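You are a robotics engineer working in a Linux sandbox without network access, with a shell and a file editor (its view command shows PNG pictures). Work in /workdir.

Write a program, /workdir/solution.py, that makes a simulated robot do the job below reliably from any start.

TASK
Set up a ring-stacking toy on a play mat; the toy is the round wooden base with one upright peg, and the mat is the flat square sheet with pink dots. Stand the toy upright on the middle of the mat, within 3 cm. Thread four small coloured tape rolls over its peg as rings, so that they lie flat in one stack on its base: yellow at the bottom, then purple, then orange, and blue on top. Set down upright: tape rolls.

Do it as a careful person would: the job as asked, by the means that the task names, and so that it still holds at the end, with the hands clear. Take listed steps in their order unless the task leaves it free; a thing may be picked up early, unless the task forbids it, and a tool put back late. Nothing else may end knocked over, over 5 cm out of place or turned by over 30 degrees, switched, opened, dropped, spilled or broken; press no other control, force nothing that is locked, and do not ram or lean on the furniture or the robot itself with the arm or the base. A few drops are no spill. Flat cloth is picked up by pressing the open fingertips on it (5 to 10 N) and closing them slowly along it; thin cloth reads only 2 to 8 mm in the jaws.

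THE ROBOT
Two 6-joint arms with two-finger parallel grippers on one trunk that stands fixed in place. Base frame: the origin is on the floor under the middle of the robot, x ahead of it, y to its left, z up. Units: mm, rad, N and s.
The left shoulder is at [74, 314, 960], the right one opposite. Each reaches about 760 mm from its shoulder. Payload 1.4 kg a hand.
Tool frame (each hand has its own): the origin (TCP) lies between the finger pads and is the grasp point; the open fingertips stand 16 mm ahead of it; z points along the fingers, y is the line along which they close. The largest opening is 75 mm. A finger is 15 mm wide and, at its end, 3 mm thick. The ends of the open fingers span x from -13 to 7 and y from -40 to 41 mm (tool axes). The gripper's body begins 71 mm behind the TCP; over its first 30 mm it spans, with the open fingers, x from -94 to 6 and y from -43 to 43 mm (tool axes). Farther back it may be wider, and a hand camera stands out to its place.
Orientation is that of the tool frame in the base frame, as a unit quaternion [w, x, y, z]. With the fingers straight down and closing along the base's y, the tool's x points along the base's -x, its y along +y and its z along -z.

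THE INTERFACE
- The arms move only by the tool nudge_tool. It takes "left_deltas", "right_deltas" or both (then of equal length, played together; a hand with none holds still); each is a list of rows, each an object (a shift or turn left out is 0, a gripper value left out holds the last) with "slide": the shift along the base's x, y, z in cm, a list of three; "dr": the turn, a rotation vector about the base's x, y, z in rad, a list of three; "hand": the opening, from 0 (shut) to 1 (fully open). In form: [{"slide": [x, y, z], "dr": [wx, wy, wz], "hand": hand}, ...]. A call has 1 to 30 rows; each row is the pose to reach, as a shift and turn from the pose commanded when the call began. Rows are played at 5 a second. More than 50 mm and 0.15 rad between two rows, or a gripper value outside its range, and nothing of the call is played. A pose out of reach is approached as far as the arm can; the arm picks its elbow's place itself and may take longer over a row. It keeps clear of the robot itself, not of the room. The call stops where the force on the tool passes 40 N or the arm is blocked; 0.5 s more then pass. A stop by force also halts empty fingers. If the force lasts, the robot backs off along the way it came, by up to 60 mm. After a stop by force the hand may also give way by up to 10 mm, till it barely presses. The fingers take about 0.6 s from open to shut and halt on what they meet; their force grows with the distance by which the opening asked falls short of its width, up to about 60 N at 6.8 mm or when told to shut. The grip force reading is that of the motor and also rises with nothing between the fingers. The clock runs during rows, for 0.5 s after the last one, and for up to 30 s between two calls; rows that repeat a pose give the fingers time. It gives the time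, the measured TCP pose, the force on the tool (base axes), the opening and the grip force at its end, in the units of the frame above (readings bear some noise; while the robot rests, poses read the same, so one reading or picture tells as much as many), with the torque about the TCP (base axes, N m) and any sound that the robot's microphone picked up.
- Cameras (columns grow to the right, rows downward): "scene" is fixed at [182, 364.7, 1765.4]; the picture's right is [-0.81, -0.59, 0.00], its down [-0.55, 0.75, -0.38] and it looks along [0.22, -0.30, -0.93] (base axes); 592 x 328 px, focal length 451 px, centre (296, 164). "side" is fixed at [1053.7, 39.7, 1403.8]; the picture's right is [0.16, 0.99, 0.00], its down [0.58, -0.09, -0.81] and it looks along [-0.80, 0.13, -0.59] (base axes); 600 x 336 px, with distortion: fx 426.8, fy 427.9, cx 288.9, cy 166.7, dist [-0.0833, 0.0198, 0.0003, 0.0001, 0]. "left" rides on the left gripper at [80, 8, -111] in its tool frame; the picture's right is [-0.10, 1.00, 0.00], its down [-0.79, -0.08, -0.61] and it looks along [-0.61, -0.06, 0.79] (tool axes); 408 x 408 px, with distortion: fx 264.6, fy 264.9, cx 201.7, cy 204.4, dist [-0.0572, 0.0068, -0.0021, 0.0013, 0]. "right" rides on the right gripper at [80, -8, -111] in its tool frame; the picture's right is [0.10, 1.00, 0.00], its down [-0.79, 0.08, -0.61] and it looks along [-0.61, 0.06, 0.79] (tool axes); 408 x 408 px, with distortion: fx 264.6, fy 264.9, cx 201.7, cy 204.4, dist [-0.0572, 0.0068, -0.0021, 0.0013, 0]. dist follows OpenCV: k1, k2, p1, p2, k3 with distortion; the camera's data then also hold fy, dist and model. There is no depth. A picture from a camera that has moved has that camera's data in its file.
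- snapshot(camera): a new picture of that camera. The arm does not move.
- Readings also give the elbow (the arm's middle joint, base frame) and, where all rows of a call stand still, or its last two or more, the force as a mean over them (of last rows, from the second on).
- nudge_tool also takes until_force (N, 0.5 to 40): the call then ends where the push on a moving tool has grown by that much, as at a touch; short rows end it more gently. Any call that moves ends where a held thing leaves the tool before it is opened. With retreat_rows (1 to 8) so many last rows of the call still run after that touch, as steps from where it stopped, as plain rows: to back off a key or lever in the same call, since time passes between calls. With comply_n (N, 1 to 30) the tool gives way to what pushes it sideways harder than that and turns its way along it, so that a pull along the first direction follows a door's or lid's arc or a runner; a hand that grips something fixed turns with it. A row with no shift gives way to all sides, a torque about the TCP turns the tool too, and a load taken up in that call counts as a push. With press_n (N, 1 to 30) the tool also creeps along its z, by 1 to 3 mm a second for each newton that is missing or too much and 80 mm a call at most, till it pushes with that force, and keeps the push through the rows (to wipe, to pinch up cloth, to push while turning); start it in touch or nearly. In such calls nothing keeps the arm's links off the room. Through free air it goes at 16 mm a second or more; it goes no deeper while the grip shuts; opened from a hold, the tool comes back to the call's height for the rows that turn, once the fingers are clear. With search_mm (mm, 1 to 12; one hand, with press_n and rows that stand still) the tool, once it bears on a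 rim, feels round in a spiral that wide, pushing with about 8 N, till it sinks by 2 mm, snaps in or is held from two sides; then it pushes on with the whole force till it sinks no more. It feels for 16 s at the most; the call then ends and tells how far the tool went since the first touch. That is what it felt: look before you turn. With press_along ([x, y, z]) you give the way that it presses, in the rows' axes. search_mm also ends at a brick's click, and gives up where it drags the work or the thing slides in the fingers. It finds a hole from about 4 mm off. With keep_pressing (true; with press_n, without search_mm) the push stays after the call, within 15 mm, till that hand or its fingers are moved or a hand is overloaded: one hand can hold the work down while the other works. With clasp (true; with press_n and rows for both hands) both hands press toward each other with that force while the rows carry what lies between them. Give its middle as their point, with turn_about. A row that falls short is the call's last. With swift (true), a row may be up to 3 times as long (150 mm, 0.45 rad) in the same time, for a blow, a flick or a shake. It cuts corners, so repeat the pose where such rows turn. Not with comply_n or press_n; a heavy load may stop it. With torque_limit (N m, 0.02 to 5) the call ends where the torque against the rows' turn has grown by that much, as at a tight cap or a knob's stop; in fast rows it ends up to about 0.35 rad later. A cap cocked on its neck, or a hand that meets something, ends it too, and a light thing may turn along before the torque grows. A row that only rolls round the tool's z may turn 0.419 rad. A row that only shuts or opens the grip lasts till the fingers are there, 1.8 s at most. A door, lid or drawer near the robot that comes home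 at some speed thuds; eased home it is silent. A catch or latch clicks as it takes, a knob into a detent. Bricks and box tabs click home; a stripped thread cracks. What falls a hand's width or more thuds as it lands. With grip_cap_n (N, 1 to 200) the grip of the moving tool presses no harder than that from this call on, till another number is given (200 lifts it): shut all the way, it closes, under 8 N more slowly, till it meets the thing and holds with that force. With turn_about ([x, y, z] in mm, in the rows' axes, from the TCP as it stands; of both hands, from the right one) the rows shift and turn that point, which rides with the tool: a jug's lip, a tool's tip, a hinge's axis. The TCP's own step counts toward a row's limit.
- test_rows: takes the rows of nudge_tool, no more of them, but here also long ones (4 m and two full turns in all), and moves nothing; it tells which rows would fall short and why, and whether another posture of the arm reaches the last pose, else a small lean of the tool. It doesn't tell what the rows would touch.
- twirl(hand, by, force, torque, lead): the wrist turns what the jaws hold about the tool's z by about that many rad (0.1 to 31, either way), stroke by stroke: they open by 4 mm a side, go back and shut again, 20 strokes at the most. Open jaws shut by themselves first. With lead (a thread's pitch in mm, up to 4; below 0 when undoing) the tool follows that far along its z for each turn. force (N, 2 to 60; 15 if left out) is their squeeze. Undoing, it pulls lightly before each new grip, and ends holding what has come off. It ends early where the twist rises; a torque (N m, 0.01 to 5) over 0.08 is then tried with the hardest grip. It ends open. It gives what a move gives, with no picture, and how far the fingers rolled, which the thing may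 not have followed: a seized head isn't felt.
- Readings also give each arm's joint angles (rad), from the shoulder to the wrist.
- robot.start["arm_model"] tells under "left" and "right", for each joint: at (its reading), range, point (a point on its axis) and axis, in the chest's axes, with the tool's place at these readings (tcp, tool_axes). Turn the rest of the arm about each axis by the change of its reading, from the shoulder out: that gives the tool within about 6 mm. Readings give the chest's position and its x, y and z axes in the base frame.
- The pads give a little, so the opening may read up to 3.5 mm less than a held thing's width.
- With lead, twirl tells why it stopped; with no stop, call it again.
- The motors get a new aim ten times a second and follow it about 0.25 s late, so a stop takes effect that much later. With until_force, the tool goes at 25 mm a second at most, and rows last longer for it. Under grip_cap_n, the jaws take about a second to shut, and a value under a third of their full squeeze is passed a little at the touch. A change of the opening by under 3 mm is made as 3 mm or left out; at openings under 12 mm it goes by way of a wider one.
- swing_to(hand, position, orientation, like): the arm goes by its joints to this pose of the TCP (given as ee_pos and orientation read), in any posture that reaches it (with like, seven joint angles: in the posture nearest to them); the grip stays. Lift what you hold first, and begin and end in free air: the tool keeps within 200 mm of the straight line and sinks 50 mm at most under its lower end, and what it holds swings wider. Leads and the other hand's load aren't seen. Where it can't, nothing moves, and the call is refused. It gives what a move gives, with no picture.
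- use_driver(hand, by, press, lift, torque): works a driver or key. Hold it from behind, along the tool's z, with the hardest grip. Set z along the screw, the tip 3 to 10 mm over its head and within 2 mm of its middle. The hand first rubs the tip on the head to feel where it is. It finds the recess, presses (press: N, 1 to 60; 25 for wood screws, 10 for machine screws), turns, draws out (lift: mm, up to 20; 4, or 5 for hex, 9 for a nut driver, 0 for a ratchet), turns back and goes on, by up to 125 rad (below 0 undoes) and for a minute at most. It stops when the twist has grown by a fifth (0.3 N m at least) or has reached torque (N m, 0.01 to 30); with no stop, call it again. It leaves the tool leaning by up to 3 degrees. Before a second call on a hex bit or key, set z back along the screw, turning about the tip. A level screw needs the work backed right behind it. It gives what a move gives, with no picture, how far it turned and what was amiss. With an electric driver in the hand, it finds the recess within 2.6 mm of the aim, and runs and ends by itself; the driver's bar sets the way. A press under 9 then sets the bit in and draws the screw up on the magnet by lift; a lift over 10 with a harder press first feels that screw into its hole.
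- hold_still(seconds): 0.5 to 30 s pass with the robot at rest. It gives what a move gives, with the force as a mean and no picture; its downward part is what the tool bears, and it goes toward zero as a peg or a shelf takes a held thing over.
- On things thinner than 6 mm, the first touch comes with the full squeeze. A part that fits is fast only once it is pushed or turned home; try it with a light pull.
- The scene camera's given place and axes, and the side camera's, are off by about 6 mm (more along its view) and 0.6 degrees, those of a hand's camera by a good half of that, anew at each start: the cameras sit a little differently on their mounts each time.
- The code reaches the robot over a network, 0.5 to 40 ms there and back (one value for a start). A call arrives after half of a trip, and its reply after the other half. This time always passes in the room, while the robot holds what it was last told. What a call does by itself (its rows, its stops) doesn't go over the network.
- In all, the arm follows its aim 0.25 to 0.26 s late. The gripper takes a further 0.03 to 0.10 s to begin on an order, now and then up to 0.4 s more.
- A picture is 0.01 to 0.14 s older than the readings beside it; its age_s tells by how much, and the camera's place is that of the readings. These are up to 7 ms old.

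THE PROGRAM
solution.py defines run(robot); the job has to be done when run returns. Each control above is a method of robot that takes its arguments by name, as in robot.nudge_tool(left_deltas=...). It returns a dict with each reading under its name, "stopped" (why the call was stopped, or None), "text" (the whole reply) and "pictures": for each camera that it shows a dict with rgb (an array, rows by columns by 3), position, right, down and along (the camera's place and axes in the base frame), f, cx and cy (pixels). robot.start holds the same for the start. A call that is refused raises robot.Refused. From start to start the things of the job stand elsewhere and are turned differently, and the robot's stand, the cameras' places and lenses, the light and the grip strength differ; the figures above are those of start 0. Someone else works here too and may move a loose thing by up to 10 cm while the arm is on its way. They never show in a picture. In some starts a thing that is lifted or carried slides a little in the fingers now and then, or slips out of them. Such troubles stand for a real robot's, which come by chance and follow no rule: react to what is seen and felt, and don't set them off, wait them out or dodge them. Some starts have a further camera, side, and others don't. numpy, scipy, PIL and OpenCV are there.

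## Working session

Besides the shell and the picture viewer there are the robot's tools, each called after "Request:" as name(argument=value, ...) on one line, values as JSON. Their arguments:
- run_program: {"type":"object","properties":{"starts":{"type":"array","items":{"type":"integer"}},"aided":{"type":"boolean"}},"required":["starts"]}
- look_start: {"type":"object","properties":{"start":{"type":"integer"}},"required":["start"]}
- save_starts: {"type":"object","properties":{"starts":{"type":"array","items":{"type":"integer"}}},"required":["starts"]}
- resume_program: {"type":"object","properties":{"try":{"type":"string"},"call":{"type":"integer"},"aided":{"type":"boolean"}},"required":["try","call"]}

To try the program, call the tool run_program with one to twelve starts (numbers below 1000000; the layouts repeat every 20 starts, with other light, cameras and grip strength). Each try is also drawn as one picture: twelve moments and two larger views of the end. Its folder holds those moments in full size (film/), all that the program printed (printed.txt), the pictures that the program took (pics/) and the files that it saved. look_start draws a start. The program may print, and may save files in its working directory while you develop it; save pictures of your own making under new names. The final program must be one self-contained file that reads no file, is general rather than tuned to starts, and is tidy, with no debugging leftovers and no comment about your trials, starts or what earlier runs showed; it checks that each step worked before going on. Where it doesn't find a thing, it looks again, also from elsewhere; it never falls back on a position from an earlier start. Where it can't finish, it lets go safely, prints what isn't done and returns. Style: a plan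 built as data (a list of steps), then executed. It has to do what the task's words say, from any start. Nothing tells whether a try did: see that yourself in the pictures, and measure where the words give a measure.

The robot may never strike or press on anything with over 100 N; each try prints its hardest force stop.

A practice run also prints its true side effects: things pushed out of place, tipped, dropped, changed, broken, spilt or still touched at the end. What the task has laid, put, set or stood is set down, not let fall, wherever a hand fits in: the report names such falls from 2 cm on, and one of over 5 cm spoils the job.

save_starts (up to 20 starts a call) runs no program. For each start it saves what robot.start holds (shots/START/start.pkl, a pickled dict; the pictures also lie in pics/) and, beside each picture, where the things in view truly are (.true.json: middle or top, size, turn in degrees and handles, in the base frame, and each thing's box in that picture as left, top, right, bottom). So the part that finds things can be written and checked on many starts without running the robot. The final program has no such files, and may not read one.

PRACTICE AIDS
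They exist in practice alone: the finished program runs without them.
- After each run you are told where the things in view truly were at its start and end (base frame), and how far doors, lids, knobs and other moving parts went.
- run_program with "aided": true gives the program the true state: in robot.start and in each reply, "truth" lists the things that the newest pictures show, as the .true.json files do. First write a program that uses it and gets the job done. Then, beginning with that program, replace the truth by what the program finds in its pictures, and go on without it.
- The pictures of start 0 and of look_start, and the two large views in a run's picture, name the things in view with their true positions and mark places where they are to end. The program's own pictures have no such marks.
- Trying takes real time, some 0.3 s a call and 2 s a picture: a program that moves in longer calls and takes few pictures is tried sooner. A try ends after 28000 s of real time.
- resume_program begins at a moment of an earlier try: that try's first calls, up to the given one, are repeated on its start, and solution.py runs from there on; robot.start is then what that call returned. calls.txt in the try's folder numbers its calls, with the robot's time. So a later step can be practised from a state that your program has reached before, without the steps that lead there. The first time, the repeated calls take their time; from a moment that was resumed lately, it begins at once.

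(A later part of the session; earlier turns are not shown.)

View /workdir/v/scene0.png

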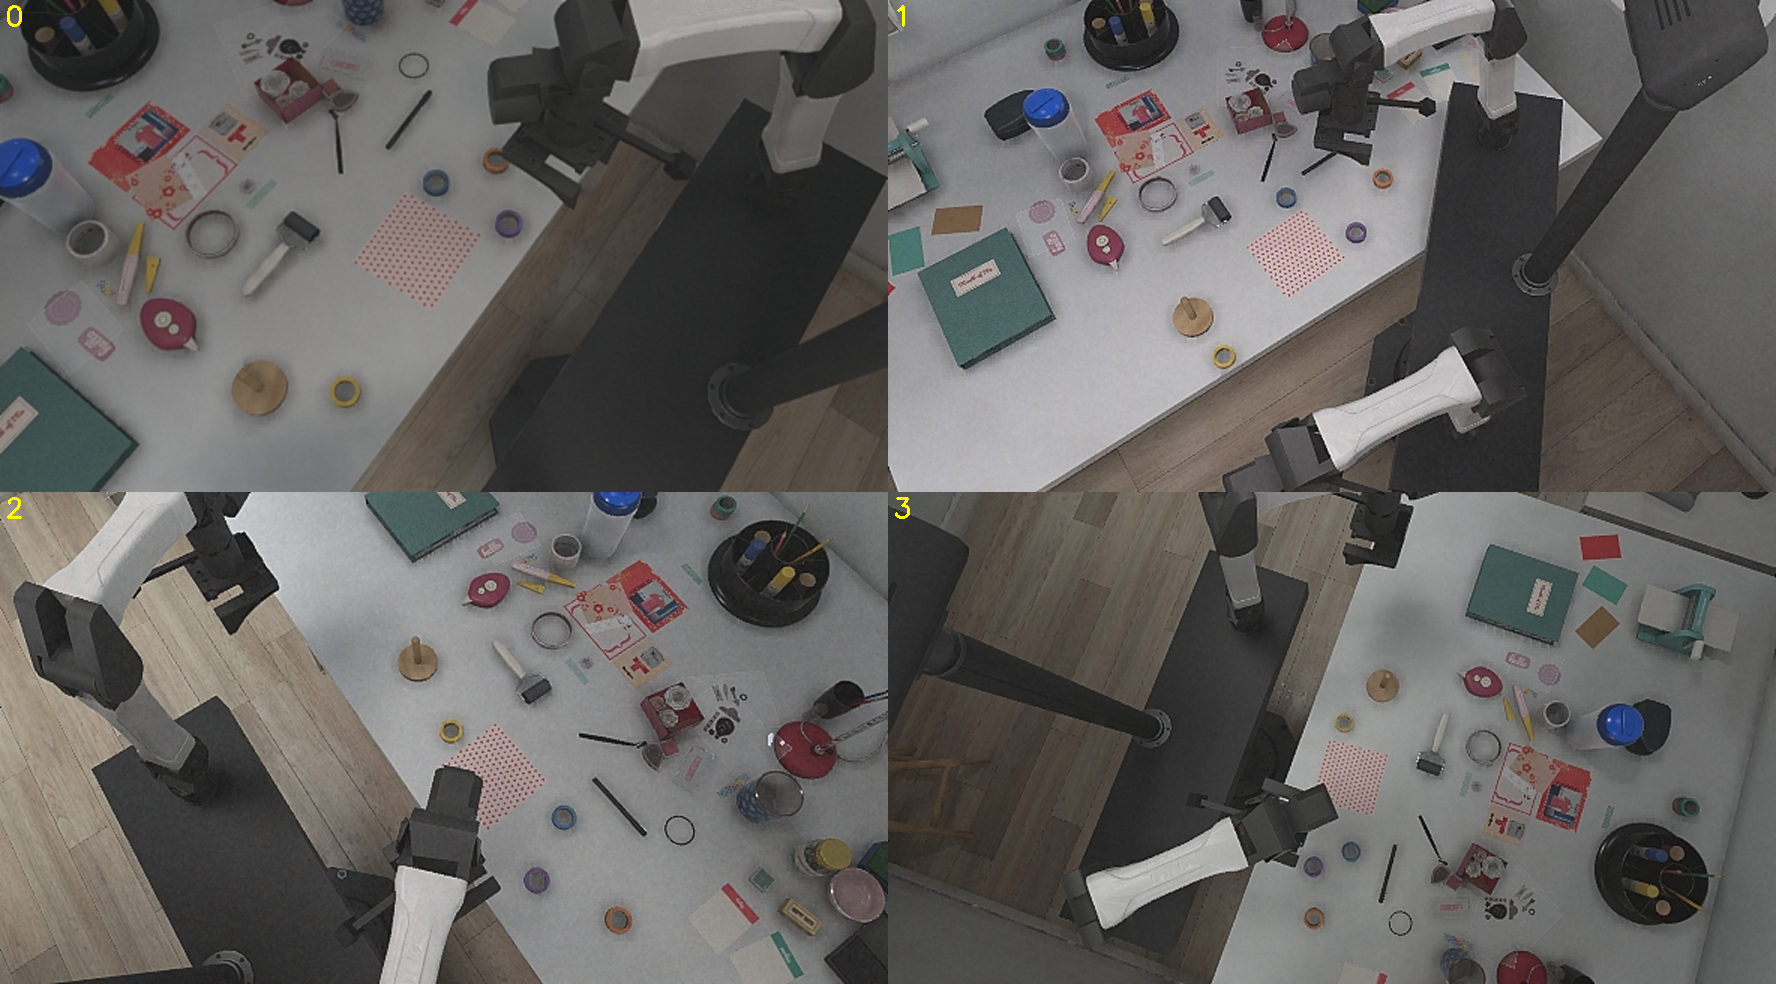

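View /workdir/v/scene2.png

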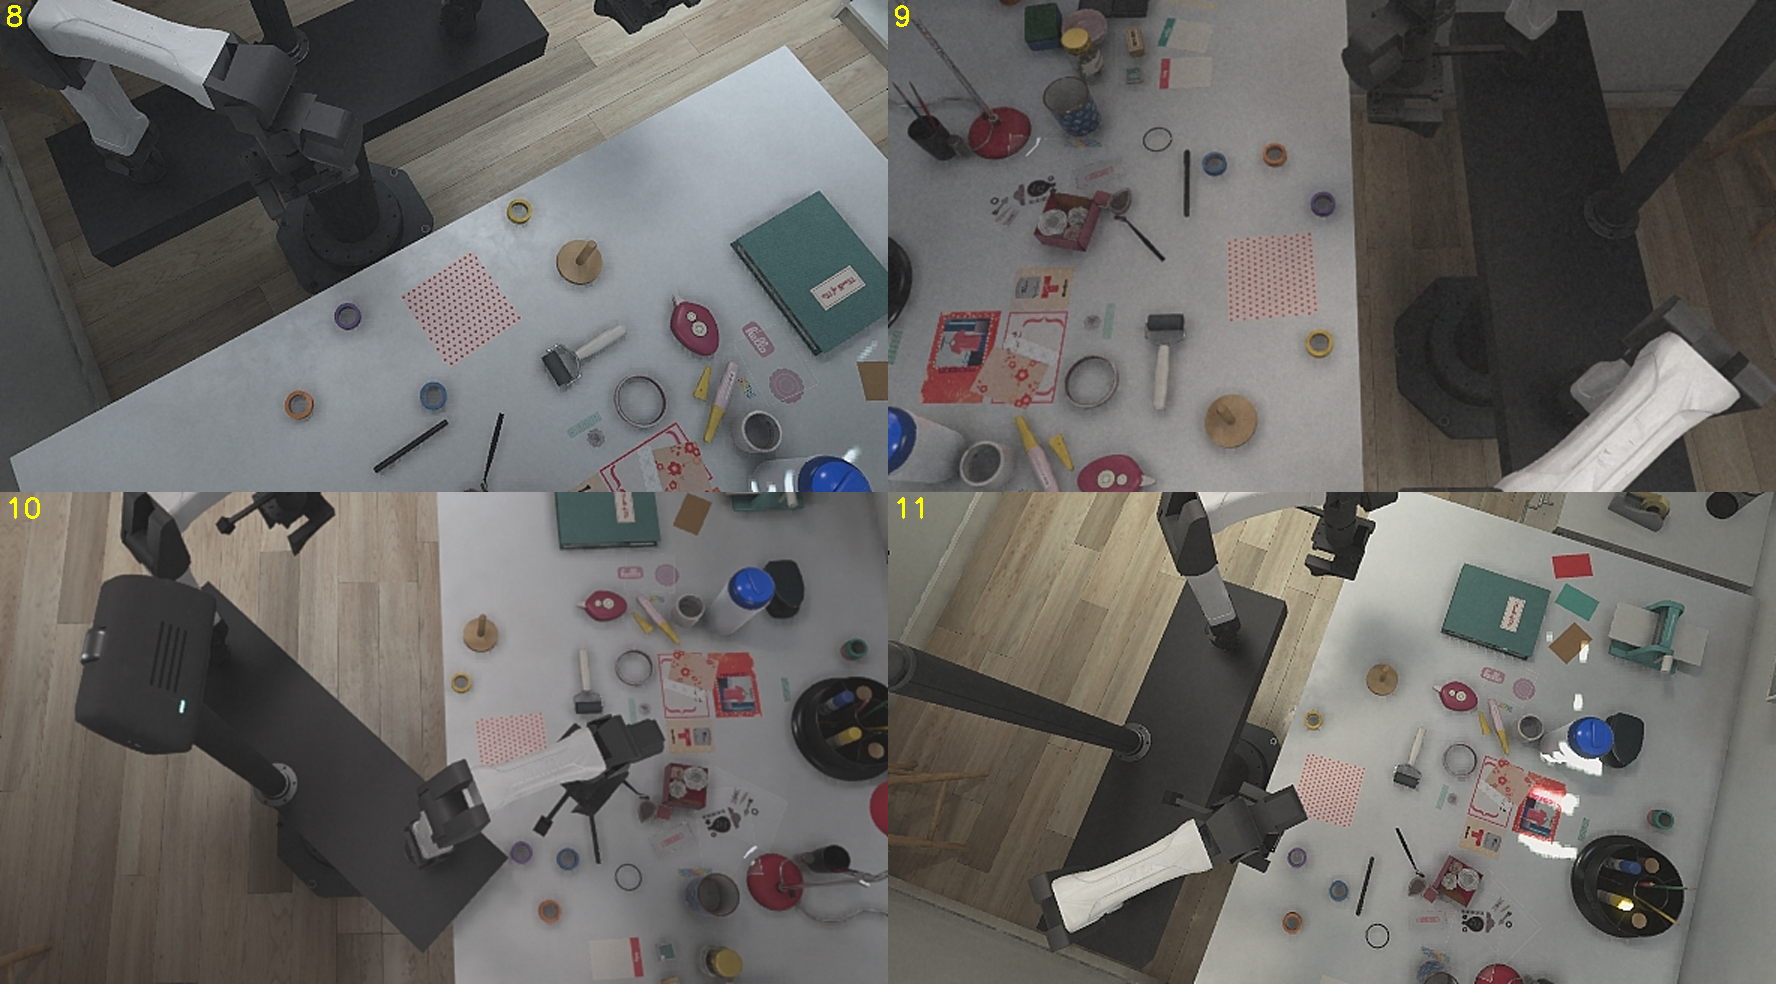

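View /workdir/v/scene4.png

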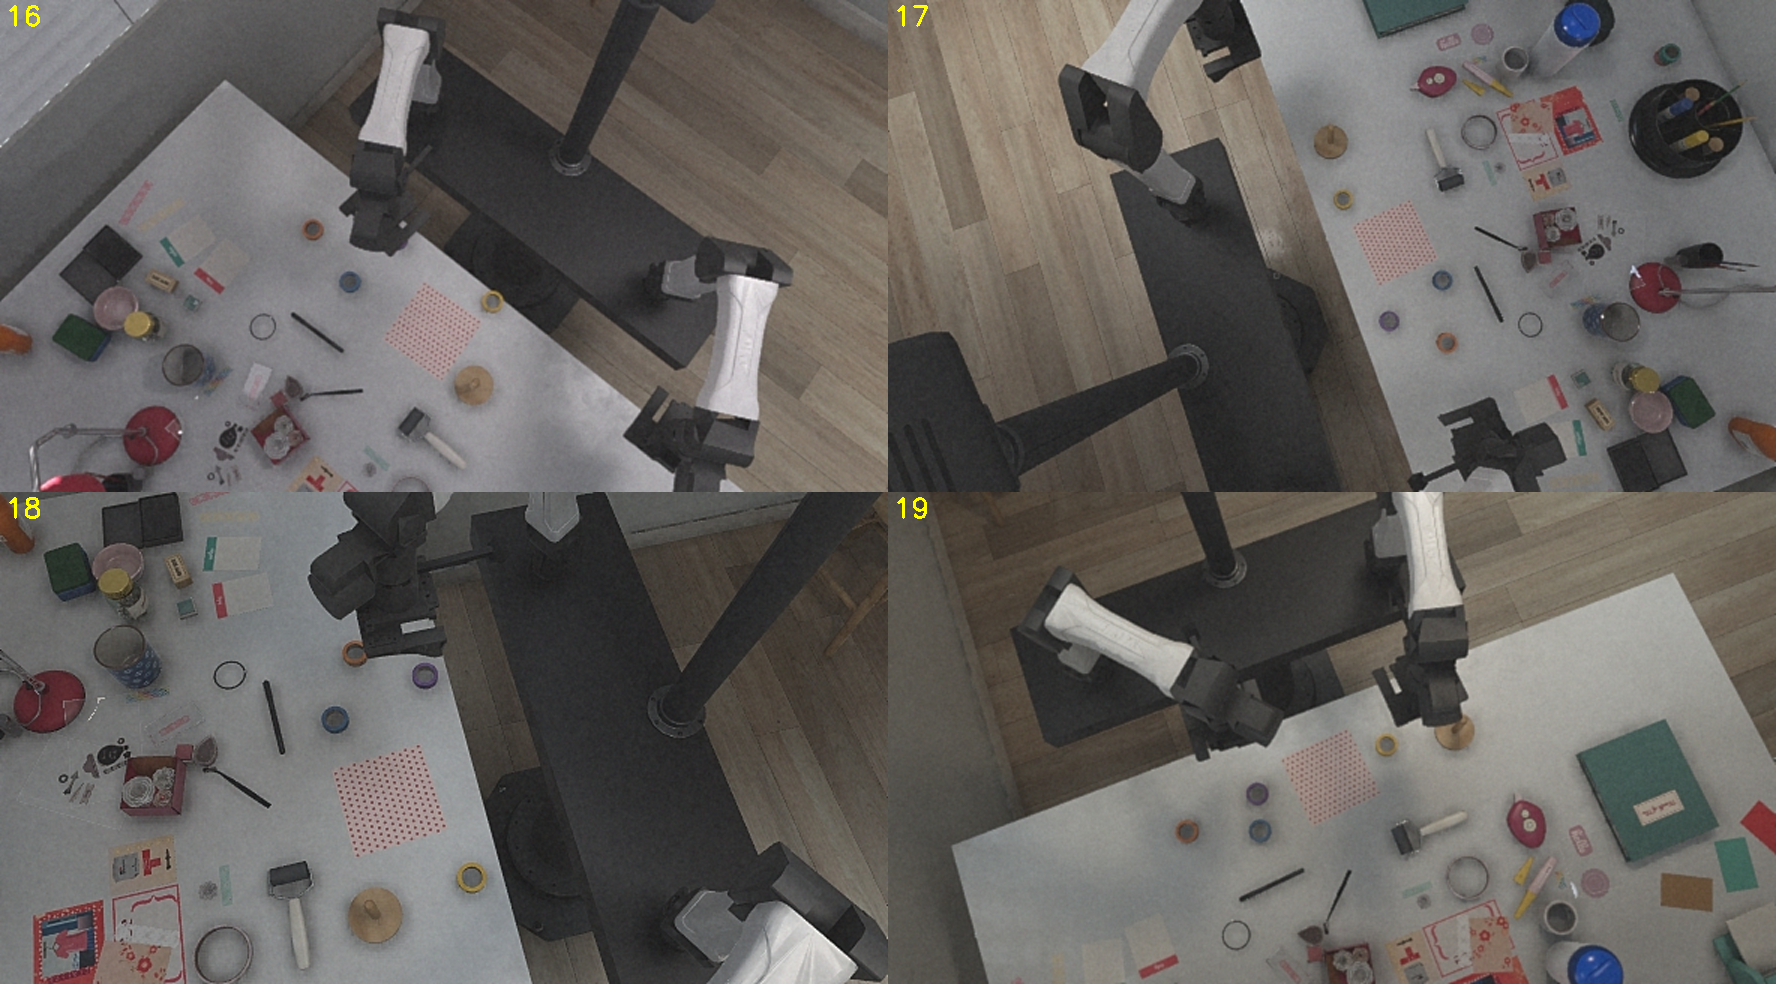

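```bash
cd /workdir; python3 - <<'E'
import pickle,numpy as np,cv2
ims=[]
for s in [0,1,10,17]:
    d=pickle.load(open(f'shots/{s}/start.pkl','rb'))
    im=d['pictures']['side']['rgb'][:,:,::-1]
    im=cv2.resize(im,(888,492),interpolation=cv2.INTER_CUBIC)
    cv2.putText(im,str(s),(5,25),0,0.9,(0,255,255),2)
    ims.append(im)
cv2.imwrite(f'v/side.png',np.vstack([np.hstack(ims[:2]),np.hstack(ims[2:])]))
d=pickle.load(open(f'shots/0/start.pkl','rb'))
a=cv2.resize(d['pictures']['right']['rgb'][:,:,::-1],None,fx=2,fy=2,interpolation=cv2.INTER_CUBIC)
d=pickle.load(open(f'shots/6/start.pkl','rb'))
b=cv2.resize(d['pictures']['left']['rgb'][:,:,::-1],None,fx=2,fy=2,interpolation=cv2.INTER_CUBIC)
cv2.imwrite('v/hand.png',np.hstack([a,b]))
for s in range(20):
    d=pickle.load(open(f'shots/{s}/start.pkl','rb'))
    p=d['pictures']
    print(s,d['left_orientation'],d['right_orientation'],p['side']['position'],p['side']['f'],p['left']['f'],p['left']['cx'],p['left']['dist'], p['scene'].get('dist'))
E
```

```text
0 [-0.001, -0.002, 1.0, 0.004] [0.003, 0.0, 1.0, 0.0] [1053.7   39.7 1403.8] 426.8 264.6 201.7 [-0.0572  0.0068 -0.0021  0.0013  0.    ] None
1 [-0.002, -0.002, 1.0, 0.005] [0.004, -0.002, 1.0, -0.002] [ 499.2  754.1 1462.9] 426.8 264.6 201.7 [-0.0572  0.0068 -0.0021  0.0013  0.    ] None
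2 [-0.002, 0.0, 1.0, 0.006] [-0.002, -0.001, 1.0, 0.005] [ 695.3 -632.8 1418.7] 309.5 264.6 201.7 [-0.0572  0.0068 -0.0021  0.0013  0.    ] None
3 [0.0, -0.001, 1.0, 0.006] [0.003, -0.002, 1.0, 0.0] [ 565.2  554.9 1677.7] 408.3 264.6 201.7 [-0.0572  0.0068 -0.0021  0.0013  0.    ] None
4 [0.001, -0.002, 1.0, 0.004] [0.0, 0.0, 1.0, 0.005] [ 767.4 -462.9 1448.3] 335.9 264.6 201.7 [-0.0572  0.0068 -0.0021  0.0013  0.    ] None
5 [0.002, -0.001, 1.0, 0.002] [0.002, -0.002, 1.0, 0.008] [ 997.  -305.  1383.3] 359.7 264.6 201.7 [-0.0572  0.0068 -0.0021  0.0013  0.    ] None
6 [0.006, 0.001, 1.0, -0.006] [-0.002, -0.002, 1.0, 0.003] [ 868.6  420.4 1512.7] 426.8 264.6 201.7 [-0.0572  0.0068 -0.0021  0.0013  0.    ] None
7 [-0.001, -0.001, 1.0, 0.004] [0.002, -0.002, 1.0, -0.002] [ 829.8 -522.  1478.5] 329.8 264.6 201.7 [-0.0572  0.0068 -0.0021  0.0013  0.    ] None
8 [-0.002, -0.002, 1.0, 0.006] [0.002, -0.001, 1.0, -0.001] [1253.9 -340.1 1753.6] 426.8 264.6 201.7 [-0.0572  0.0068 -0.0021  0.0013  0.    ] None
9 [0.001, -0.001, 1.0, 0.005] [0.0, -0.002, 1.0, 0.006] [1109.5  442.2 1920.2] 426.8 264.6 201.7 [-0.0572  0.0068 -0.0021  0.0013  0.    ] None
10 [0.001, 0.003, 1.0, -0.003] [0.0, 0.0, 1.0, -0.004] [ 222.7  440.7 1646.8] 310.1 264.6 201.7 [-0.0572  0.0068 -0.0021  0.0013  0.    ] None
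11 [0.0, -0.002, 1.0, 0.007] [-0.002, -0.003, 1.0, 0.004] [ 710.7 -611.5 1897.1] 419.2 264.6 201.7 [-0.0572  0.0068 -0.0021  0.0013  0.    ] None
12 [-0.002, -0.001, 1.0, 0.006] [-0.001, -0.002, 1.0, 0.003] [ 478.7  669.1 1608.3] 426.8 264.6 201.7 [-0.0572  0.0068 -0.0021  0.0013  0.    ] None
13 [0.009, 0.004, 1.0, 0.015] [-0.001, -0.003, 1.0, -0.005] [ 944.8  401.7 1528.9] 427.0 264.6 201.7 [-0.0572  0.0068 -0.0021  0.0013  0.    ] None
14 [-0.001, -0.003, 1.0, 0.005] [0.002, -0.001, 1.0, 0.006] [ 492.   705.1 1615.4] 426.8 264.6 201.7 [-0.0572  0.0068 -0.0021  0.0013  0.    ] None
15 [-0.001, 0.0, 1.0, 0.006] [0.0, -0.001, 1.0, 0.004] [ 563.6  672.6 1562. ] 426.8 264.6 201.7 [-0.0572  0.0068 -0.0021  0.0013  0.    ] None
16 [-0.001, -0.001, 1.0, 0.006] [-0.001, -0.002, 1.0, 0.004] [ 683.3 -466.8 1598.2] 331.7 264.6 201.7 [-0.0572  0.0068 -0.0021  0.0013  0.    ] None
17 [-0.003, -0.001, 1.0, 0.006] [-0.006, -0.001, 1.0, 0.001] [1067.6  102.6 1445.4] 426.8 264.6 201.7 [-0.0572  0.0068 -0.0021  0.0013  0.    ] None
18 [0.0, -0.001, 1.0, 0.006] [-0.001, -0.002, 1.0, 0.004] [ 824.1 -481.  1380.5] 360.2 264.6 201.7 [-0.0572  0.0068 -0.0021  0.0013  0.    ] None
19 [-0.003, 0.002, 1.0, -0.003] [0.003, -0.001, 1.0, 0.0] [ 381.6 -520.6 1561.6] 314.4 264.6 201.7 [-0.0572  0.0068 -0.0021  0.0013  0.    ] None
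```

View /workdir/v/side.png

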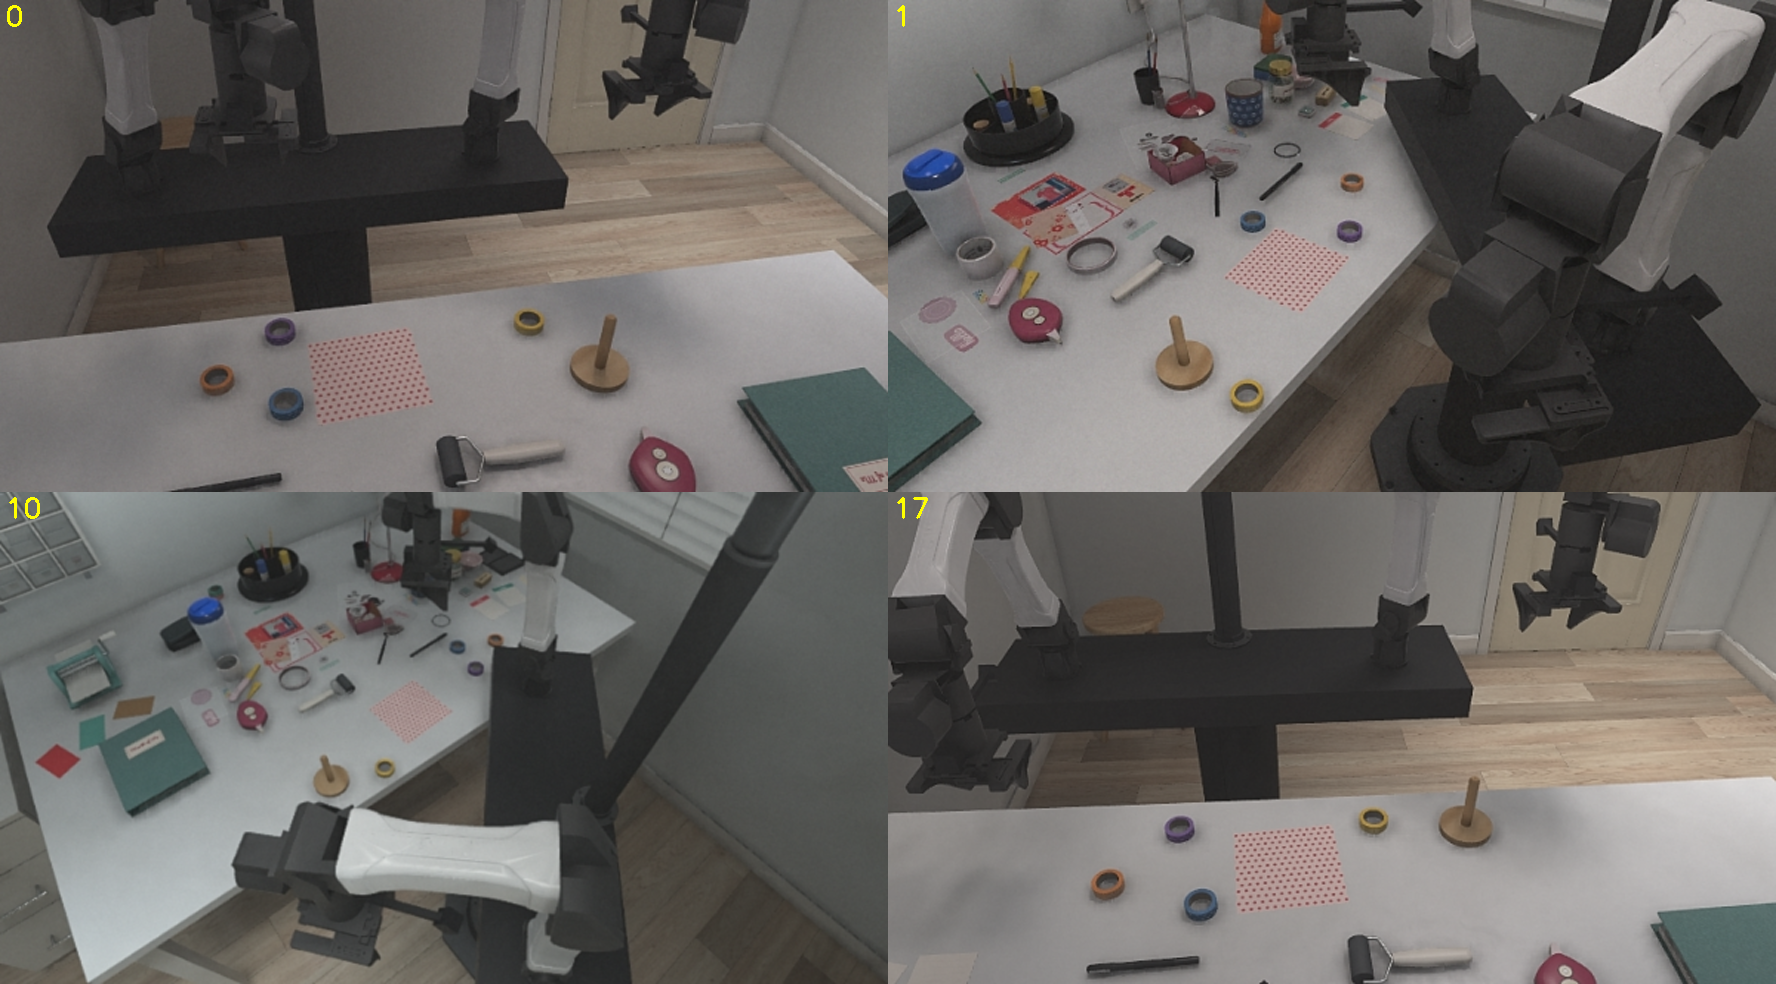

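View /workdir/v/hand.png

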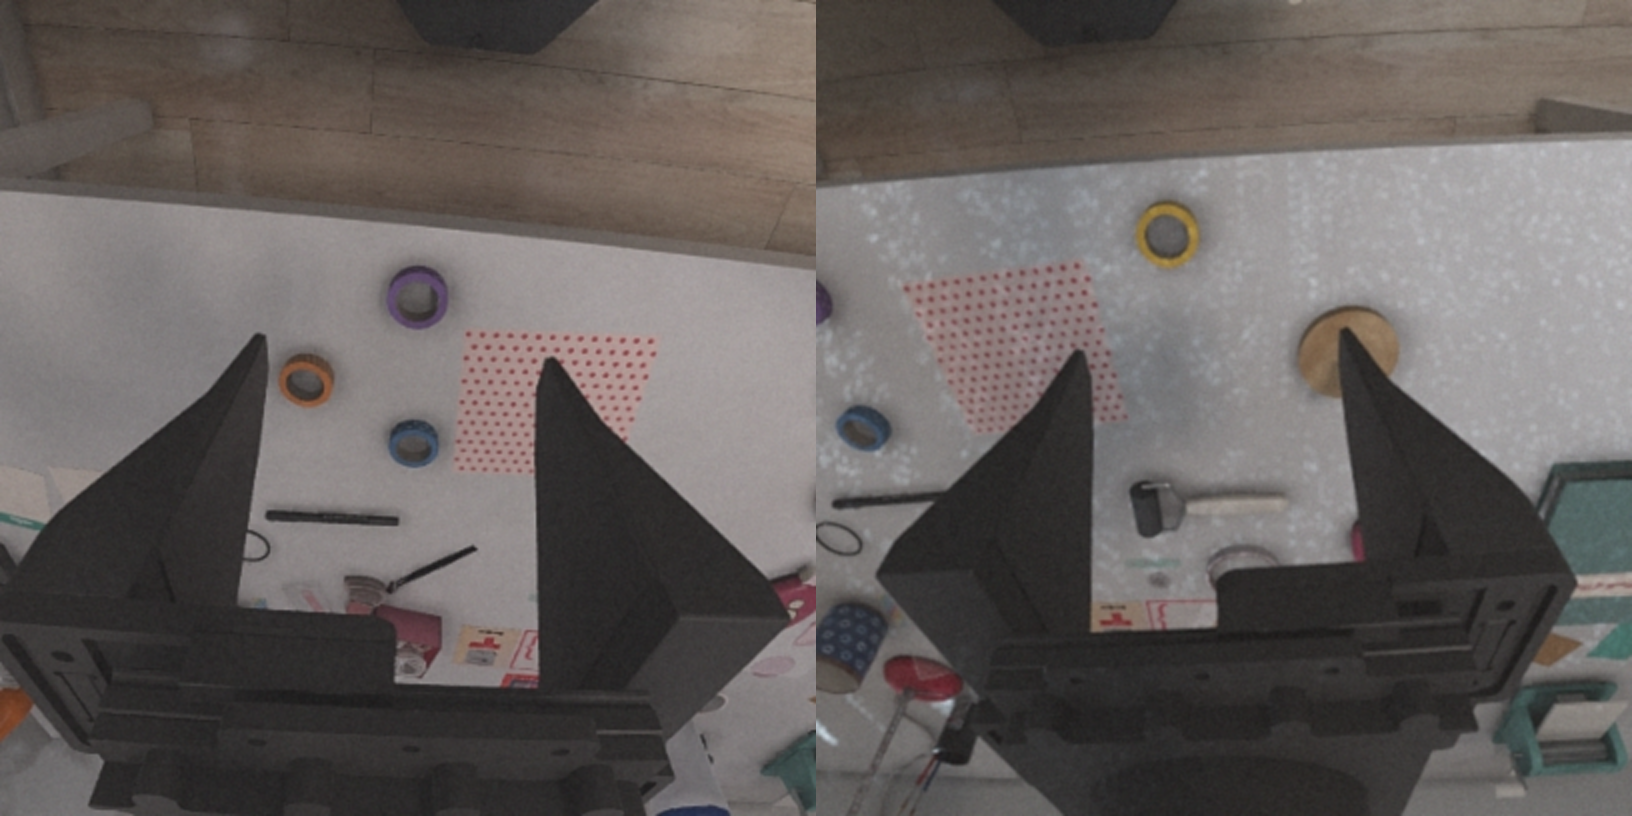

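```bash
cd /workdir; cat > kin.py <<'E'
import numpy as np, pickle
from scipy.spatial.transform import Rotation as Rot
def rodr(ax,a):
    x,y,z=ax; c,s=np.cos(a),np.sin(a); C=1-c
    return np.array([[c+x*x*C,x*y*C-z*s,x*z*C+y*s],[y*x*C+z*s,c+y*y*C,y*z*C-x*s],[z*x*C-y*s,z*y*C+x*s,c+z*z*C]])
class Arm:
    def __init__(s,start,side):
        m=start['arm_model'][side]
        idx=[i for i in range(7) if m['range'][i][1]>m['range'][i][0]]
        s.idx=idx
        A=np.array(start['chest axes']).T; o=np.array(start['chest position'])
        s.at=np.array(m['at'])[idx]; s.rng=np.array(m['range'])[idx]
        s.pt=np.array(m['point'])[idx]@A.T+o
        ax=np.array(m['axis'])[idx]@A.T; s.ax=ax/np.linalg.norm(ax,axis=1)[:,None]
        s.tcp=A@np.array(m['tcp'])+o; s.R=Rot.from_matrix(A@np.array(m['tool_axes']).T).as_matrix()
    def fk(s,q,full=False):
        R=np.eye(3); t=np.zeros(3); P=[];X=[]
        for i in range(6):
            P.append(R@s.pt[i]+t); X.append(R@s.ax[i])
            Ri=rodr(s.ax[i],q[i]-s.at[i])
            t=t+R@(s.pt[i]-Ri@s.pt[i]); R=R@Ri
        p=R@s.tcp+t; Rt=R@s.R
        return (p,Rt,np.array(P),np.array(X)) if full else (p,Rt)
    def ik(s,p,R,q0=None,n=60):
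        q=np.array(s.at if q0 is None else q0,float)
        for it in range(n):
            pp,RR,P,X=s.fk(q,True)
            e=np.r_[p-pp,200*Rot.from_matrix(R@RR.T).as_rotvec()]
            if np.abs(e).max()<0.2: return q,True
            J=np.vstack([np.cross(X,pp-P).T,200*X.T])
            dq=np.linalg.solve(J.T@J+100*np.eye(6),J.T@e)
            m=np.abs(dq).max()
            if m>0.4: dq*=0.4/m
            q=np.clip(q+dq,s.rng[:,0],s.rng[:,1])
        return q,False
def toolR(yaw,tilt):
    return rodr((0,0,1),yaw)@rodr((0,1,0),-tilt)@np.diag([-1.,1,-1])
if __name__=='__main__':
    d=pickle.load(open('shots/0/start.pkl','rb'))
    a=Arm(d,'right')
    q=np.array([0,0,np.pi/2,np.pi/2,np.pi/2,0])
    p,R,P,X=a.fk(q,True); np.set_printoptions(precision=2,suppress=True); print(p,R,P,X,sep='\n')
    b=Arm(d,'left'); p,R,P,X=b.fk(q,True);print(p,R,P,X,sep='\n')
    print(toolR(0,0.5))
    for z in (775,885):
      print('z',z,' max radial with margins; rows tilt, cols yaw')
      yaws=[-150,-135,-120,-105,-90,-60,-30,0,30,60,90,105,120,135,150]
      print('    ',*['%4d'%y for y in yaws])
      for tilt in (-40,-30,-20,-10,0,10,20,25,30,35):
        row=[]
        for y in yaws:
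            best=0;q0=np.array([0,0.8,1.5,0.8,1.57,np.clip(-np.radians(y),-1.9,1.9)])
            for r in range(300,720,10):
                q,ok=a.ik(np.array([60+r,-300,z]),toolR(np.radians(y),np.radians(tilt)),q0,30)
                if ok:
                    q0=q
                    if np.all(q>a.rng[:,0]+0.06) and np.all(q<a.rng[:,1]-0.06) and q[2]>0.55: best=r
                elif best: break
            row.append(best)
        print('%4d'%tilt,*['%4d'%r for r in row])
E
python3 kin.py
```

```text
[ 280.92 -300.03 1043.76]
[[-1.  0. -0.]
 [ 0.  1.  0.]
 [ 0.  0. -1.]]
[[  59.94 -300.01  919.2 ]
 [  79.96 -299.97  960.1 ]
 [  79.97 -299.95 1224.13]
 [ 324.96 -300.   1284.08]
 [ 364.44 -300.13 1210.1 ]
 [ 324.95 -300.05 1174.78]]
[[ 0.  0.  1.]
 [ 0.  1.  0.]
 [ 0.  1. -0.]
 [ 0.  1. -0.]
 [-1.  0.  0.]
 [-0.  0. -1.]]
[ 281.07  299.88 1043.74]
[[-1.  0.  0.]
 [ 0.  1.  0.]
 [-0.  0. -1.]]
[[  60.06  299.99  919.2 ]
 [  80.07  299.97  960.1 ]
 [  80.13  299.96 1224.08]
 [ 325.08  299.86 1284.1 ]
 [ 364.59  299.96 1210.1 ]
 [ 325.09  299.9  1174.8 ]]
[[ 0.  0. -1.]
 [ 0.  1.  0.]
 [ 0.  1.  0.]
 [ 0.  1.  0.]
 [ 1. -0. -0.]
 [-0. -0.  1.]]
[[-0.88  0.    0.48]
 [ 0.    1.    0.  ]
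 [-0.48  0.   -0.88]]
z 775  max radial with margins; rows tilt, cols yaw
     -150 -135 -120 -105  -90  -60  -30    0   30   60   90  105  120  135  150
 -40    0  300  600  540  490  380  310    0  310  380  490  540  600  300    0
 -30    0    0  590  550  500  420  360  340  360  420  500  550  590    0    0
 -20    0    0  580  540  510  450  410  390  410  450  510  540  580    0    0
 -10    0    0  560  540  520  480  450  440  450  480  520  540  560    0    0
   0    0    0  420  530  520  500  480  480  480  500  520  530  420    0    0
  10    0    0    0  520  520  520  520  520  520  520  520  520    0    0    0
  20    0    0    0  510  520  540  560  560  560  540  520  510    0    0    0
  25    0    0    0  500  520  550  580  580  580  550  520  500    0    0    0
  30    0    0    0  490  520  560  590  610  590  560  520  490    0    0    0
  35    0    0    0    0  510  570  610  630  610  570  510    0    0    0    0
z 885  max radial with margins; rows tilt, cols yaw
     -150 -135 -120 -105  -90  -60  -30    0   30   60   90  105  120  135  150
 -40    0  300  590  530  460  300    0    0    0  300  460  530  590  300    0
 -30    0    0  570  530  480  360    0    0    0  360  480  530  570    0    0
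 -20    0    0  560  520  490  400  340  330  340  400  490  520  560    0    0
 -10    0    0  540  520  490  440  400  390  400  440  490  520  540    0    0
   0    0    0  420  510  490  470  460  450  460  470  490  510  420    0    0
  10    0    0    0  490  490  500  490  490  490  500  490  490    0    0    0
  20    0    0    0  470  490  520  530  540  530  520  490  470    0    0    0
  25    0    0    0  450  490  530  550  560  550  530  490  450    0    0    0
  30    0    0    0  430  480  540  570  580  570  540  480  430    0    0    0
  35    0    0    0    0  480  550  590  610  590  550  480    0    0    0    0
```

```bash
cd /workdir; cat > devlib.py <<'E'
import pickle, time
class Rec:
    """records every call"""
    def __init__(s,robot):
        s.r=robot; s.log=[('start',{},robot.start)]; s.start=robot.start; s.Refused=robot.Refused
    def __getattr__(s,n):
        f=getattr(s.r,n)
        def g(**k):
            r=f(**k); s.log.append((n,k,r)); return r
        return g
    def save(s):
        pickle.dump(s.log,open('log.pkl','wb'))
E
cat > exp1.py <<'E'
def qR(q): return Rot.from_quat([q[1],q[2],q[3],q[0]]).as_matrix()
def run(robot):
    robot=Rec(robot)
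    try: go(robot)
    finally: robot.save()
def go(robot):
    st=dict(robot.start)
    def pose(h): return np.array(st[h+'_ee_pos']),qR(st[h+'_orientation'])
    def move(h,p,R,hand=None,step=30,**k):
        p0,R0=pose(h); d=np.array(p)-p0; w=Rot.from_matrix(R@R0.T).as_rotvec()
        n=int(max(1,np.ceil(np.linalg.norm(d)/step),np.ceil(np.linalg.norm(w)/0.1)))
        rows=[dict(slide=list(d*(i+1)/n/10),dr=list(w*(i+1)/n)) for i in range(n)]
        if hand is not None:
            for r in rows: r['hand']=hand
        r=robot.nudge_tool(**{h+'_deltas':rows},**k); st.update(r)
        p1,R1=pose(h)
        print(h,np.round(p),'err',np.round(p1-p,1),np.round(np.degrees(Rot.from_matrix(R1@R.T).as_rotvec()),1),'F',r[h+'_force'],r['stopped'],list(r['pictures']),'t',r['clock'])
        return r
    rad=np.radians
    r=move('right',[430,-20,950],toolR(rad(35),0)); print(r['text'])
    r=robot.snapshot(camera='right'); print(r['text'])
    for p,y,t in [([430,-20,950],35,0),([430,10,870],35,0),([430,10,870],35,0),([455,50,870],40,20),([455,50,870],40,20),([455,50,820],40,30),([455,50,820],40,30),([455,50,870],130,-10),([455,50,870],150,-20),([455,50,870],150,-20),([455,50,870],40,20),([400,-40,870],-60,0),([400,-40,870],-60,0)]:
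        move('right',p,toolR(rad(y),rad(t)))
        robot.snapshot(camera='right')
    move('right',[400,50,870],toolR(0,0))
    move('left',[400,350,950],toolR(rad(-45),rad(10)))
    move('left',[400,170,900],toolR(rad(-90),rad(35)))
    robot.snapshot(camera='left');robot.snapshot(camera='scene');robot.snapshot(camera='side')
    for o in (0.6,0.2,0.0,1.0):
        move('right',[400,50,870],toolR(0,0),hand=o)
        robot.hold_still(seconds=0.5)
        robot.snapshot(camera='left');robot.snapshot(camera='right')
    move('right',[400,50,870],toolR(rad(80),0))
    robot.snapshot(camera='left')
    print(robot.test_rows(right_deltas=[dict(slide=[30,0,0])])['text'])
E
(sed '/^if __name__/,$d' kin.py; cat devlib.py exp1.py) > solution.py
```

```text
(no output)
```

Request:
run_program(starts=[0], aided=true)

```text
start 0: the program crashed; ended at 16 s after 25 calls; force stops 0; side effects: none; picture: runs/002_start0/film.png
truly, at the start (base frame, mm): tape roll stand middle [508.0, 368.0, 802.0], turned -64.0 degrees; dotted paper sheet middle [455.0, 50.0, 750.0], its own corners [[374.0, 120.0, 750.0], [384.0, -31.0, 750.0], [536.0, -21.0, 750.0], [526.0, 131.0, 750.0]], 100% lying open; washi tape roll middle [402.0, 298.0, 757.0], turned 172.0 degrees; peg of the tape roll stand top [508.0, 368.0, 762.0], turned -64.0 degrees; washi tape roll middle [360.0, -70.0, 757.0], turned 108.0 degrees; washi tape roll middle [443.0, -154.0, 757.0], turned -76.0 degrees; washi tape roll middle [500.0, -60.0, 757.0], turned 100.0 degrees; journal pen middle [612.0, -129.0, 756.0], turned 2.0 degrees; pen cap middle [616.0, -186.0, 756.0], turned 2.0 degrees
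truly, at the end (base frame, mm): tape roll stand middle [508.0, 368.0, 802.0], turned -64.0 degrees; dotted paper sheet middle [455.0, 50.0, 750.0], its own corners [[374.0, 120.0, 750.0], [384.0, -31.0, 750.0], [536.0, -21.0, 750.0], [526.0, 131.0, 750.0]], 100% lying open; washi tape roll middle [402.0, 298.0, 757.0], turned 172.0 degrees; peg of the tape roll stand top [508.0, 368.0, 762.0], turned -64.0 degrees; washi tape roll middle [360.0, -70.0, 757.0], turned 108.0 degrees; washi tape roll middle [443.0, -154.0, 757.0], turned -76.0 degrees; washi tape roll middle [500.0, -60.0, 757.0], turned 100.0 degrees; brayer drum middle [625.0, 135.0, 763.0], turned to -0.0 degrees (shut 0.0, open 360.0); journal pen middle [612.0, -129.0, 756.0], turned 2.0 degrees; tweezer leg middle [676.0, -17.0, 754.0], turned to -0.0 degrees (shut 0.0, open 3.0); brayer roller middle [625.0, 205.0, 758.0], turned -90.0 degrees; pen cap middle [616.0, -186.0, 756.0], turned 2.0 degrees; washi tape strip middle [724.0, 126.0, 750.0], its own corners [[717.0, 158.0, 750.0], [716.0, 96.0, 750.0], [731.0, 95.0, 750.0], [732.0, 157.0, 750.0]], 100% lying open; leaf-shaped ink pad lid middle [727.0, -98.0, 763.0], turned -117.0 degrees; leaf-shaped ink pad middle [727.0, -98.0, 757.0], turned -117.0 degrees; net rosette middle [749.0, 130.0, 754.0], turned -90.0 degrees
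truly, parts that move: brayer drum turns from 0 (shut) to 360 (open) degrees: -0 at the start, -0 to -0 on the way, -0 at the end; tweezer leg turns from 0 (shut) to 3 (open) degrees: -0 at the start, -0 to -0 on the way, -0 at the end

right_orientation: [0.024, -0.174, 0.984, 0.01]
right_force: [-6.3, -4.3, -2.3]
right_wrist_torque: [0.15, -0.19, -0.05]
right_opening: 74.9
right_grip_force: 0.0
right_joint angles: [0.686, 0.681, 0.0, 0.916, 1.492, 1.576, 0.337]
right_elbow: [203.9, -182.0, 1165.0]
right hand out of reach, approached as far as the arm can: row 5 (row 5: joint 4 at its end (1 is at the shoulder); short by 26.0 mm and 0.087 rad)
right joints allow a turn about the tool's z of: [1.745, -2.443]
chest position: [0.0, -0.0, 960.1]
chest axes: [[1.0, 0.0, 0.0], [0.0, 1.0, 0.0], [0.0, 0.0, 1.0]]
taken
right [430 -20 950] err [-61.9 -12.9  22.9] [  2.1  -2.4 -14.1] F [-6.1, -4.5, -3.1] None [] t 2.3
right [430  10 870] err [-15.6 -12.3  38.5] [ 2.3 -3.1 -5.9] F [-7.5, -5.7, -3.4] None [] t 3.6
right [430  10 870] err [-13.8 -11.4  29.4] [ 1.9 -2.6 -4.7] F [-3.4, -3.0, -1.6] None [] t 4.3
right [455  50 870] err [-16.2 -11.9  -7.9] [-4.   4.1  0. ] F [9.7, 8.5, 1.2] None [] t 5.6
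right [455  50 870] err [-2.3 -1.8 -2.5] [-0.6  0.   0.2] F [-4.0, -4.4, -2.7] None [] t 6.5
right [455  50 820] err [1.7 1.2 2. ] [ 0.  -0.2  0.1] F [4.3, 2.5, -0.1] None [] t 7.5
right [455  50 820] err [-0.1  0.4  0.6] [ 0.1 -0.2  0.2] F [4.6, 4.4, -0.9] None [] t 8.2
right [455  50 870] err [-0.2  1.7 -6.5] [ 17.1  -0.8 -30.6] F [-2.7, -3.5, 0.6] None [] t 11.1
right [455  50 870] err [ -1.3  -3.4 -10.9] [-1.1  0.6 -0.2] F [-3.9, -5.5, -2.0] None [] t 13.7
right [455  50 870] err [-0.5 -1.  -4.2] [-0.5  0.2 -0. ] F [2.9, 4.4, -2.6] None [] t 14.4
right [455  50 870] err [ 5.4  9.1 11.6] [-33.4  -7.3  74.2] F [-0.2, 0.1, -0.3] None [] t 16.3
Traceback (most recent call last):
  File "solution.py", line 53, in run
    try: go(robot)
         ~~^^^^^^^
  File "solution.py", line 72, in go
    move('right',p,toolR(rad(y),rad(t)))
    ~~~~^^^^^^^^^^^^^^^^^^^^^^^^^^^^^^^^
  File "solution.py", line 64, in move
    r=robot.nudge_tool(**{h+'_deltas':rows},**k); st.update(r)
  File "solution.py", line 46, in g
    r=f(**k); s.log.append((n,k,r)); return r
Refused: the rows must be a list of 1 to 30 entries
```

```bash
cd /workdir; ls -R runs/002_start0 | head -50; head -60 runs/002_start0/printed.txt; cat runs/002_start0/calls.txt | cut -c1-200 | head; python3 - <<'E'
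import pickle
L=pickle.load(open('runs/002_start0/log.pkl','rb'))
for n,k,r in L:
    if n=='nudge_tool':
        print([l for l in r['text'].split('\n') if 'short' in l or 'reach' in l], r['right_joint angles'], [k for k in r if not k.startswith(('left','right'))])
E
```

```text
runs/002_start0:
calls.txt
film
film.png
log.pkl
pics
printed.txt
solution.py

runs/002_start0/film:
00_0s.png
01_0s.png
02_6s.png
03_6s.png
04_6s.png
05_11s.png
06_11s.png
07_16s.png
08_16s.png
09_16s.png
10_16s.png
11_16s.png

runs/002_start0/pics:
000_left.json
000_left.png
000_right.json
000_right.png
000_scene.json
000_scene.png
000_side.json
000_side.png
002_right.json
002_right.png
004_right.json
004_right.png
006_right.json
006_right.png
008_right.json
008_right.png
011_right.json
011_right.png
013_right.json
013_right.png
015_right.json
015_right.png
017_right.json
017_right.png
020_right.json
020_right.png
right [430 -20 950] err [-66.1 -13.8  26.2] [  1.9  -2.3 -14.9] F [-6.3, -4.3, -2.3] None [] t 1.5
clock: 1.5
left_ee_pos: [215.4, 508.0, 1009.3]
left_orientation: [-0.001, -0.002, 1.0, 0.004]
left_force: [0.5, 0.3, -0.3]
left_wrist_torque: [-0.03, 0.0, 0.04]
left_opening: 74.9
left_grip_force: 0.0
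left_joint angles: [-0.803, 0.061, 0.0, 1.648, 1.429, 1.578, -0.801]
left_elbow: [84.9, 326.2, 1224.0]
right_ee_pos: [363.9, -33.8, 976.2]
right_orientation: [0.024, -0.174, 0.984, 0.01]
right_force: [-6.3, -4.3, -2.3]
right_wrist_torque: [0.15, -0.19, -0.05]
right_opening: 74.9
right_grip_force: 0.0
right_joint angles: [0.686, 0.681, 0.0, 0.916, 1.492, 1.576, 0.337]
right_elbow: [203.9, -182.0, 1165.0]
right hand out of reach, approached as far as the arm can: row 5 (row 5: joint 4 at its end (1 is at the shoulder); short by 26.0 mm and 0.087 rad)
right joints allow a turn about the tool's z of: [1.745, -2.443]
chest position: [0.0, -0.0, 960.1]
chest axes: [[1.0, 0.0, 0.0], [0.0, 1.0, 0.0], [0.0, 0.0, 1.0]]
taken
right [430 -20 950] err [-61.9 -12.9  22.9] [  2.1  -2.4 -14.1] F [-6.1, -4.5, -3.1] None [] t 2.3
right [430  10 870] err [-15.6 -12.3  38.5] [ 2.3 -3.1 -5.9] F [-7.5, -5.7, -3.4] None [] t 3.6
right [430  10 870] err [-13.8 -11.4  29.4] [ 1.9 -2.6 -4.7] F [-3.4, -3.0, -1.6] None [] t 4.3
right [455  50 870] err [-16.2 -11.9  -7.9] [-4.   4.1  0. ] F [9.7, 8.5, 1.2] None [] t 5.6
right [455  50 870] err [-2.3 -1.8 -2.5] [-0.6  0.   0.2] F [-4.0, -4.4, -2.7] None [] t 6.5
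right [455  50 820] err [1.7 1.2 2. ] [ 0.  -0.2  0.1] F [4.3, 2.5, -0.1] None [] t 7.5
right [455  50 820] err [-0.1  0.4  0.6] [ 0.1 -0.2  0.2] F [4.6, 4.4, -0.9] None [] t 8.2
right [455  50 870] err [-0.2  1.7 -6.5] [ 17.1  -0.8 -30.6] F [-2.7, -3.5, 0.6] None [] t 11.1
right [455  50 870] err [ -1.3  -3.4 -10.9] [-1.1  0.6 -0.2] F [-3.9, -5.5, -2.0] None [] t 13.7
right [455  50 870] err [-0.5 -1.  -4.2] [-0.5  0.2 -0. ] F [2.9, 4.4, -2.6] None [] t 14.4
right [455  50 870] err [ 5.4  9.1 11.6] [-33.4  -7.3  74.2] F [-0.2, 0.1, -0.3] None [] t 16.3
Traceback (most recent call last):
  File "solution.py", line 53, in run
    try: go(robot)
         ~~^^^^^^^
  File "solution.py", line 72, in go
    move('right',p,toolR(rad(y),rad(t)))
    ~~~~^^^^^^^^^^^^^^^^^^^^^^^^^^^^^^^^
  File "solution.py", line 64, in move
    r=robot.nudge_tool(**{h+'_deltas':rows},**k); st.update(r)
  File "solution.py", line 46, in g
    r=f(**k); s.log.append((n,k,r)); return r
Refused: the rows must be a list of 1 to 30 entries
1 1.5 s nudge_tool
2 1.5 s snapshot
3 2.3 s nudge_tool
4 2.3 s snapshot
5 3.6 s nudge_tool
6 3.6 s snapshot
7 4.3 s nudge_tool
8 4.3 s snapshot
9 5.6 s nudge_tool
10 5.6 s snapshot
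['right hand out of reach, approached as far as the arm can: row 5 (row 5: joint 4 at its end (1 is at the shoulder); short by 26.0 mm and 0.087 rad)'] [0.686, 0.681, 0.0, 0.916, 1.492, 1.576, 0.337] ['stopped', 'text', 'clock', 'chest position', 'chest axes', 'truth', 'pictures']
['right hand out of reach, approached as far as the arm can: row 1 (row 1: joint 4 at its end (1 is at the shoulder); short by 21.0 mm and 0.07 rad)'] [0.682, 0.7, 0.0, 0.897, 1.491, 1.576, 0.318] ['stopped', 'text', 'clock', 'chest position', 'chest axes', 'truth', 'pictures']
['right hand out of reach, approached as far as the arm can: row 4 (row 4: joint 4 at its end (1 is at the shoulder); short by 26.0 mm and 0.052 rad)'] [0.684, 1.0, 0.0, 0.616, 1.457, 1.576, 0.176] ['stopped', 'text', 'clock', 'chest position', 'chest axes', 'truth', 'pictures']
['right hand out of reach, approached as far as the arm can: row 1 (row 1: joint 4 at its end (1 is at the shoulder); short by 11.0 mm and 0.035 rad)'] [0.686, 1.03, 0.0, 0.597, 1.456, 1.576, 0.157] ['stopped', 'text', 'clock', 'chest position', 'chest axes', 'truth', 'pictures']
[] [0.731, 0.976, 0.0, 0.843, 1.073, 1.587, 0.03] ['stopped', 'text', 'clock', 'chest position', 'chest axes', 'truth', 'pictures']
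[] [0.73, 0.942, 0.0, 0.895, 0.962, 1.587, 0.023] ['stopped', 'text', 'clock', 'chest position', 'chest axes', 'truth', 'pictures']
[] [0.728, 0.812, 0.0, 1.365, 0.438, 1.587, 0.023] ['stopped', 'text', 'clock', 'chest position', 'chest axes', 'truth', 'pictures']
[] [0.728, 0.805, 0.0, 1.382, 0.426, 1.585, 0.023] ['stopped', 'text', 'clock', 'chest position', 'chest axes', 'truth', 'pictures']
["right hand out of reach, approached as far as the arm can: row 12 (row 12: the arm can't take that pose from this posture; short by 4.0 mm and 0.105 rad)"] [0.796, 1.253, 0.0, 0.309, 1.419, 1.581, -0.923] ['stopped', 'text', 'clock', 'chest position', 'chest axes', 'truth', 'pictures']
[] [0.909, 1.068, 0.0, 0.792, 1.255, 1.92, -1.712] ['stopped', 'text', 'clock', 'chest position', 'chest axes', 'truth', 'pictures']
[] [0.911, 1.061, 0.0, 0.78, 1.258, 1.92, -1.717] ['stopped', 'text', 'clock', 'chest position', 'chest axes', 'truth', 'pictures']
['right hand out of reach, approached as far as the arm can: row 7 (row 7: joint 4 at its end (1 is at the shoulder); short by 3.0 mm and 0.105 rad)'] [0.876, 1.269, 0.0, 0.262, 1.464, 1.801, -1.208] ['stopped', 'text', 'clock', 'chest position', 'chest axes', 'truth', 'pictures']
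```

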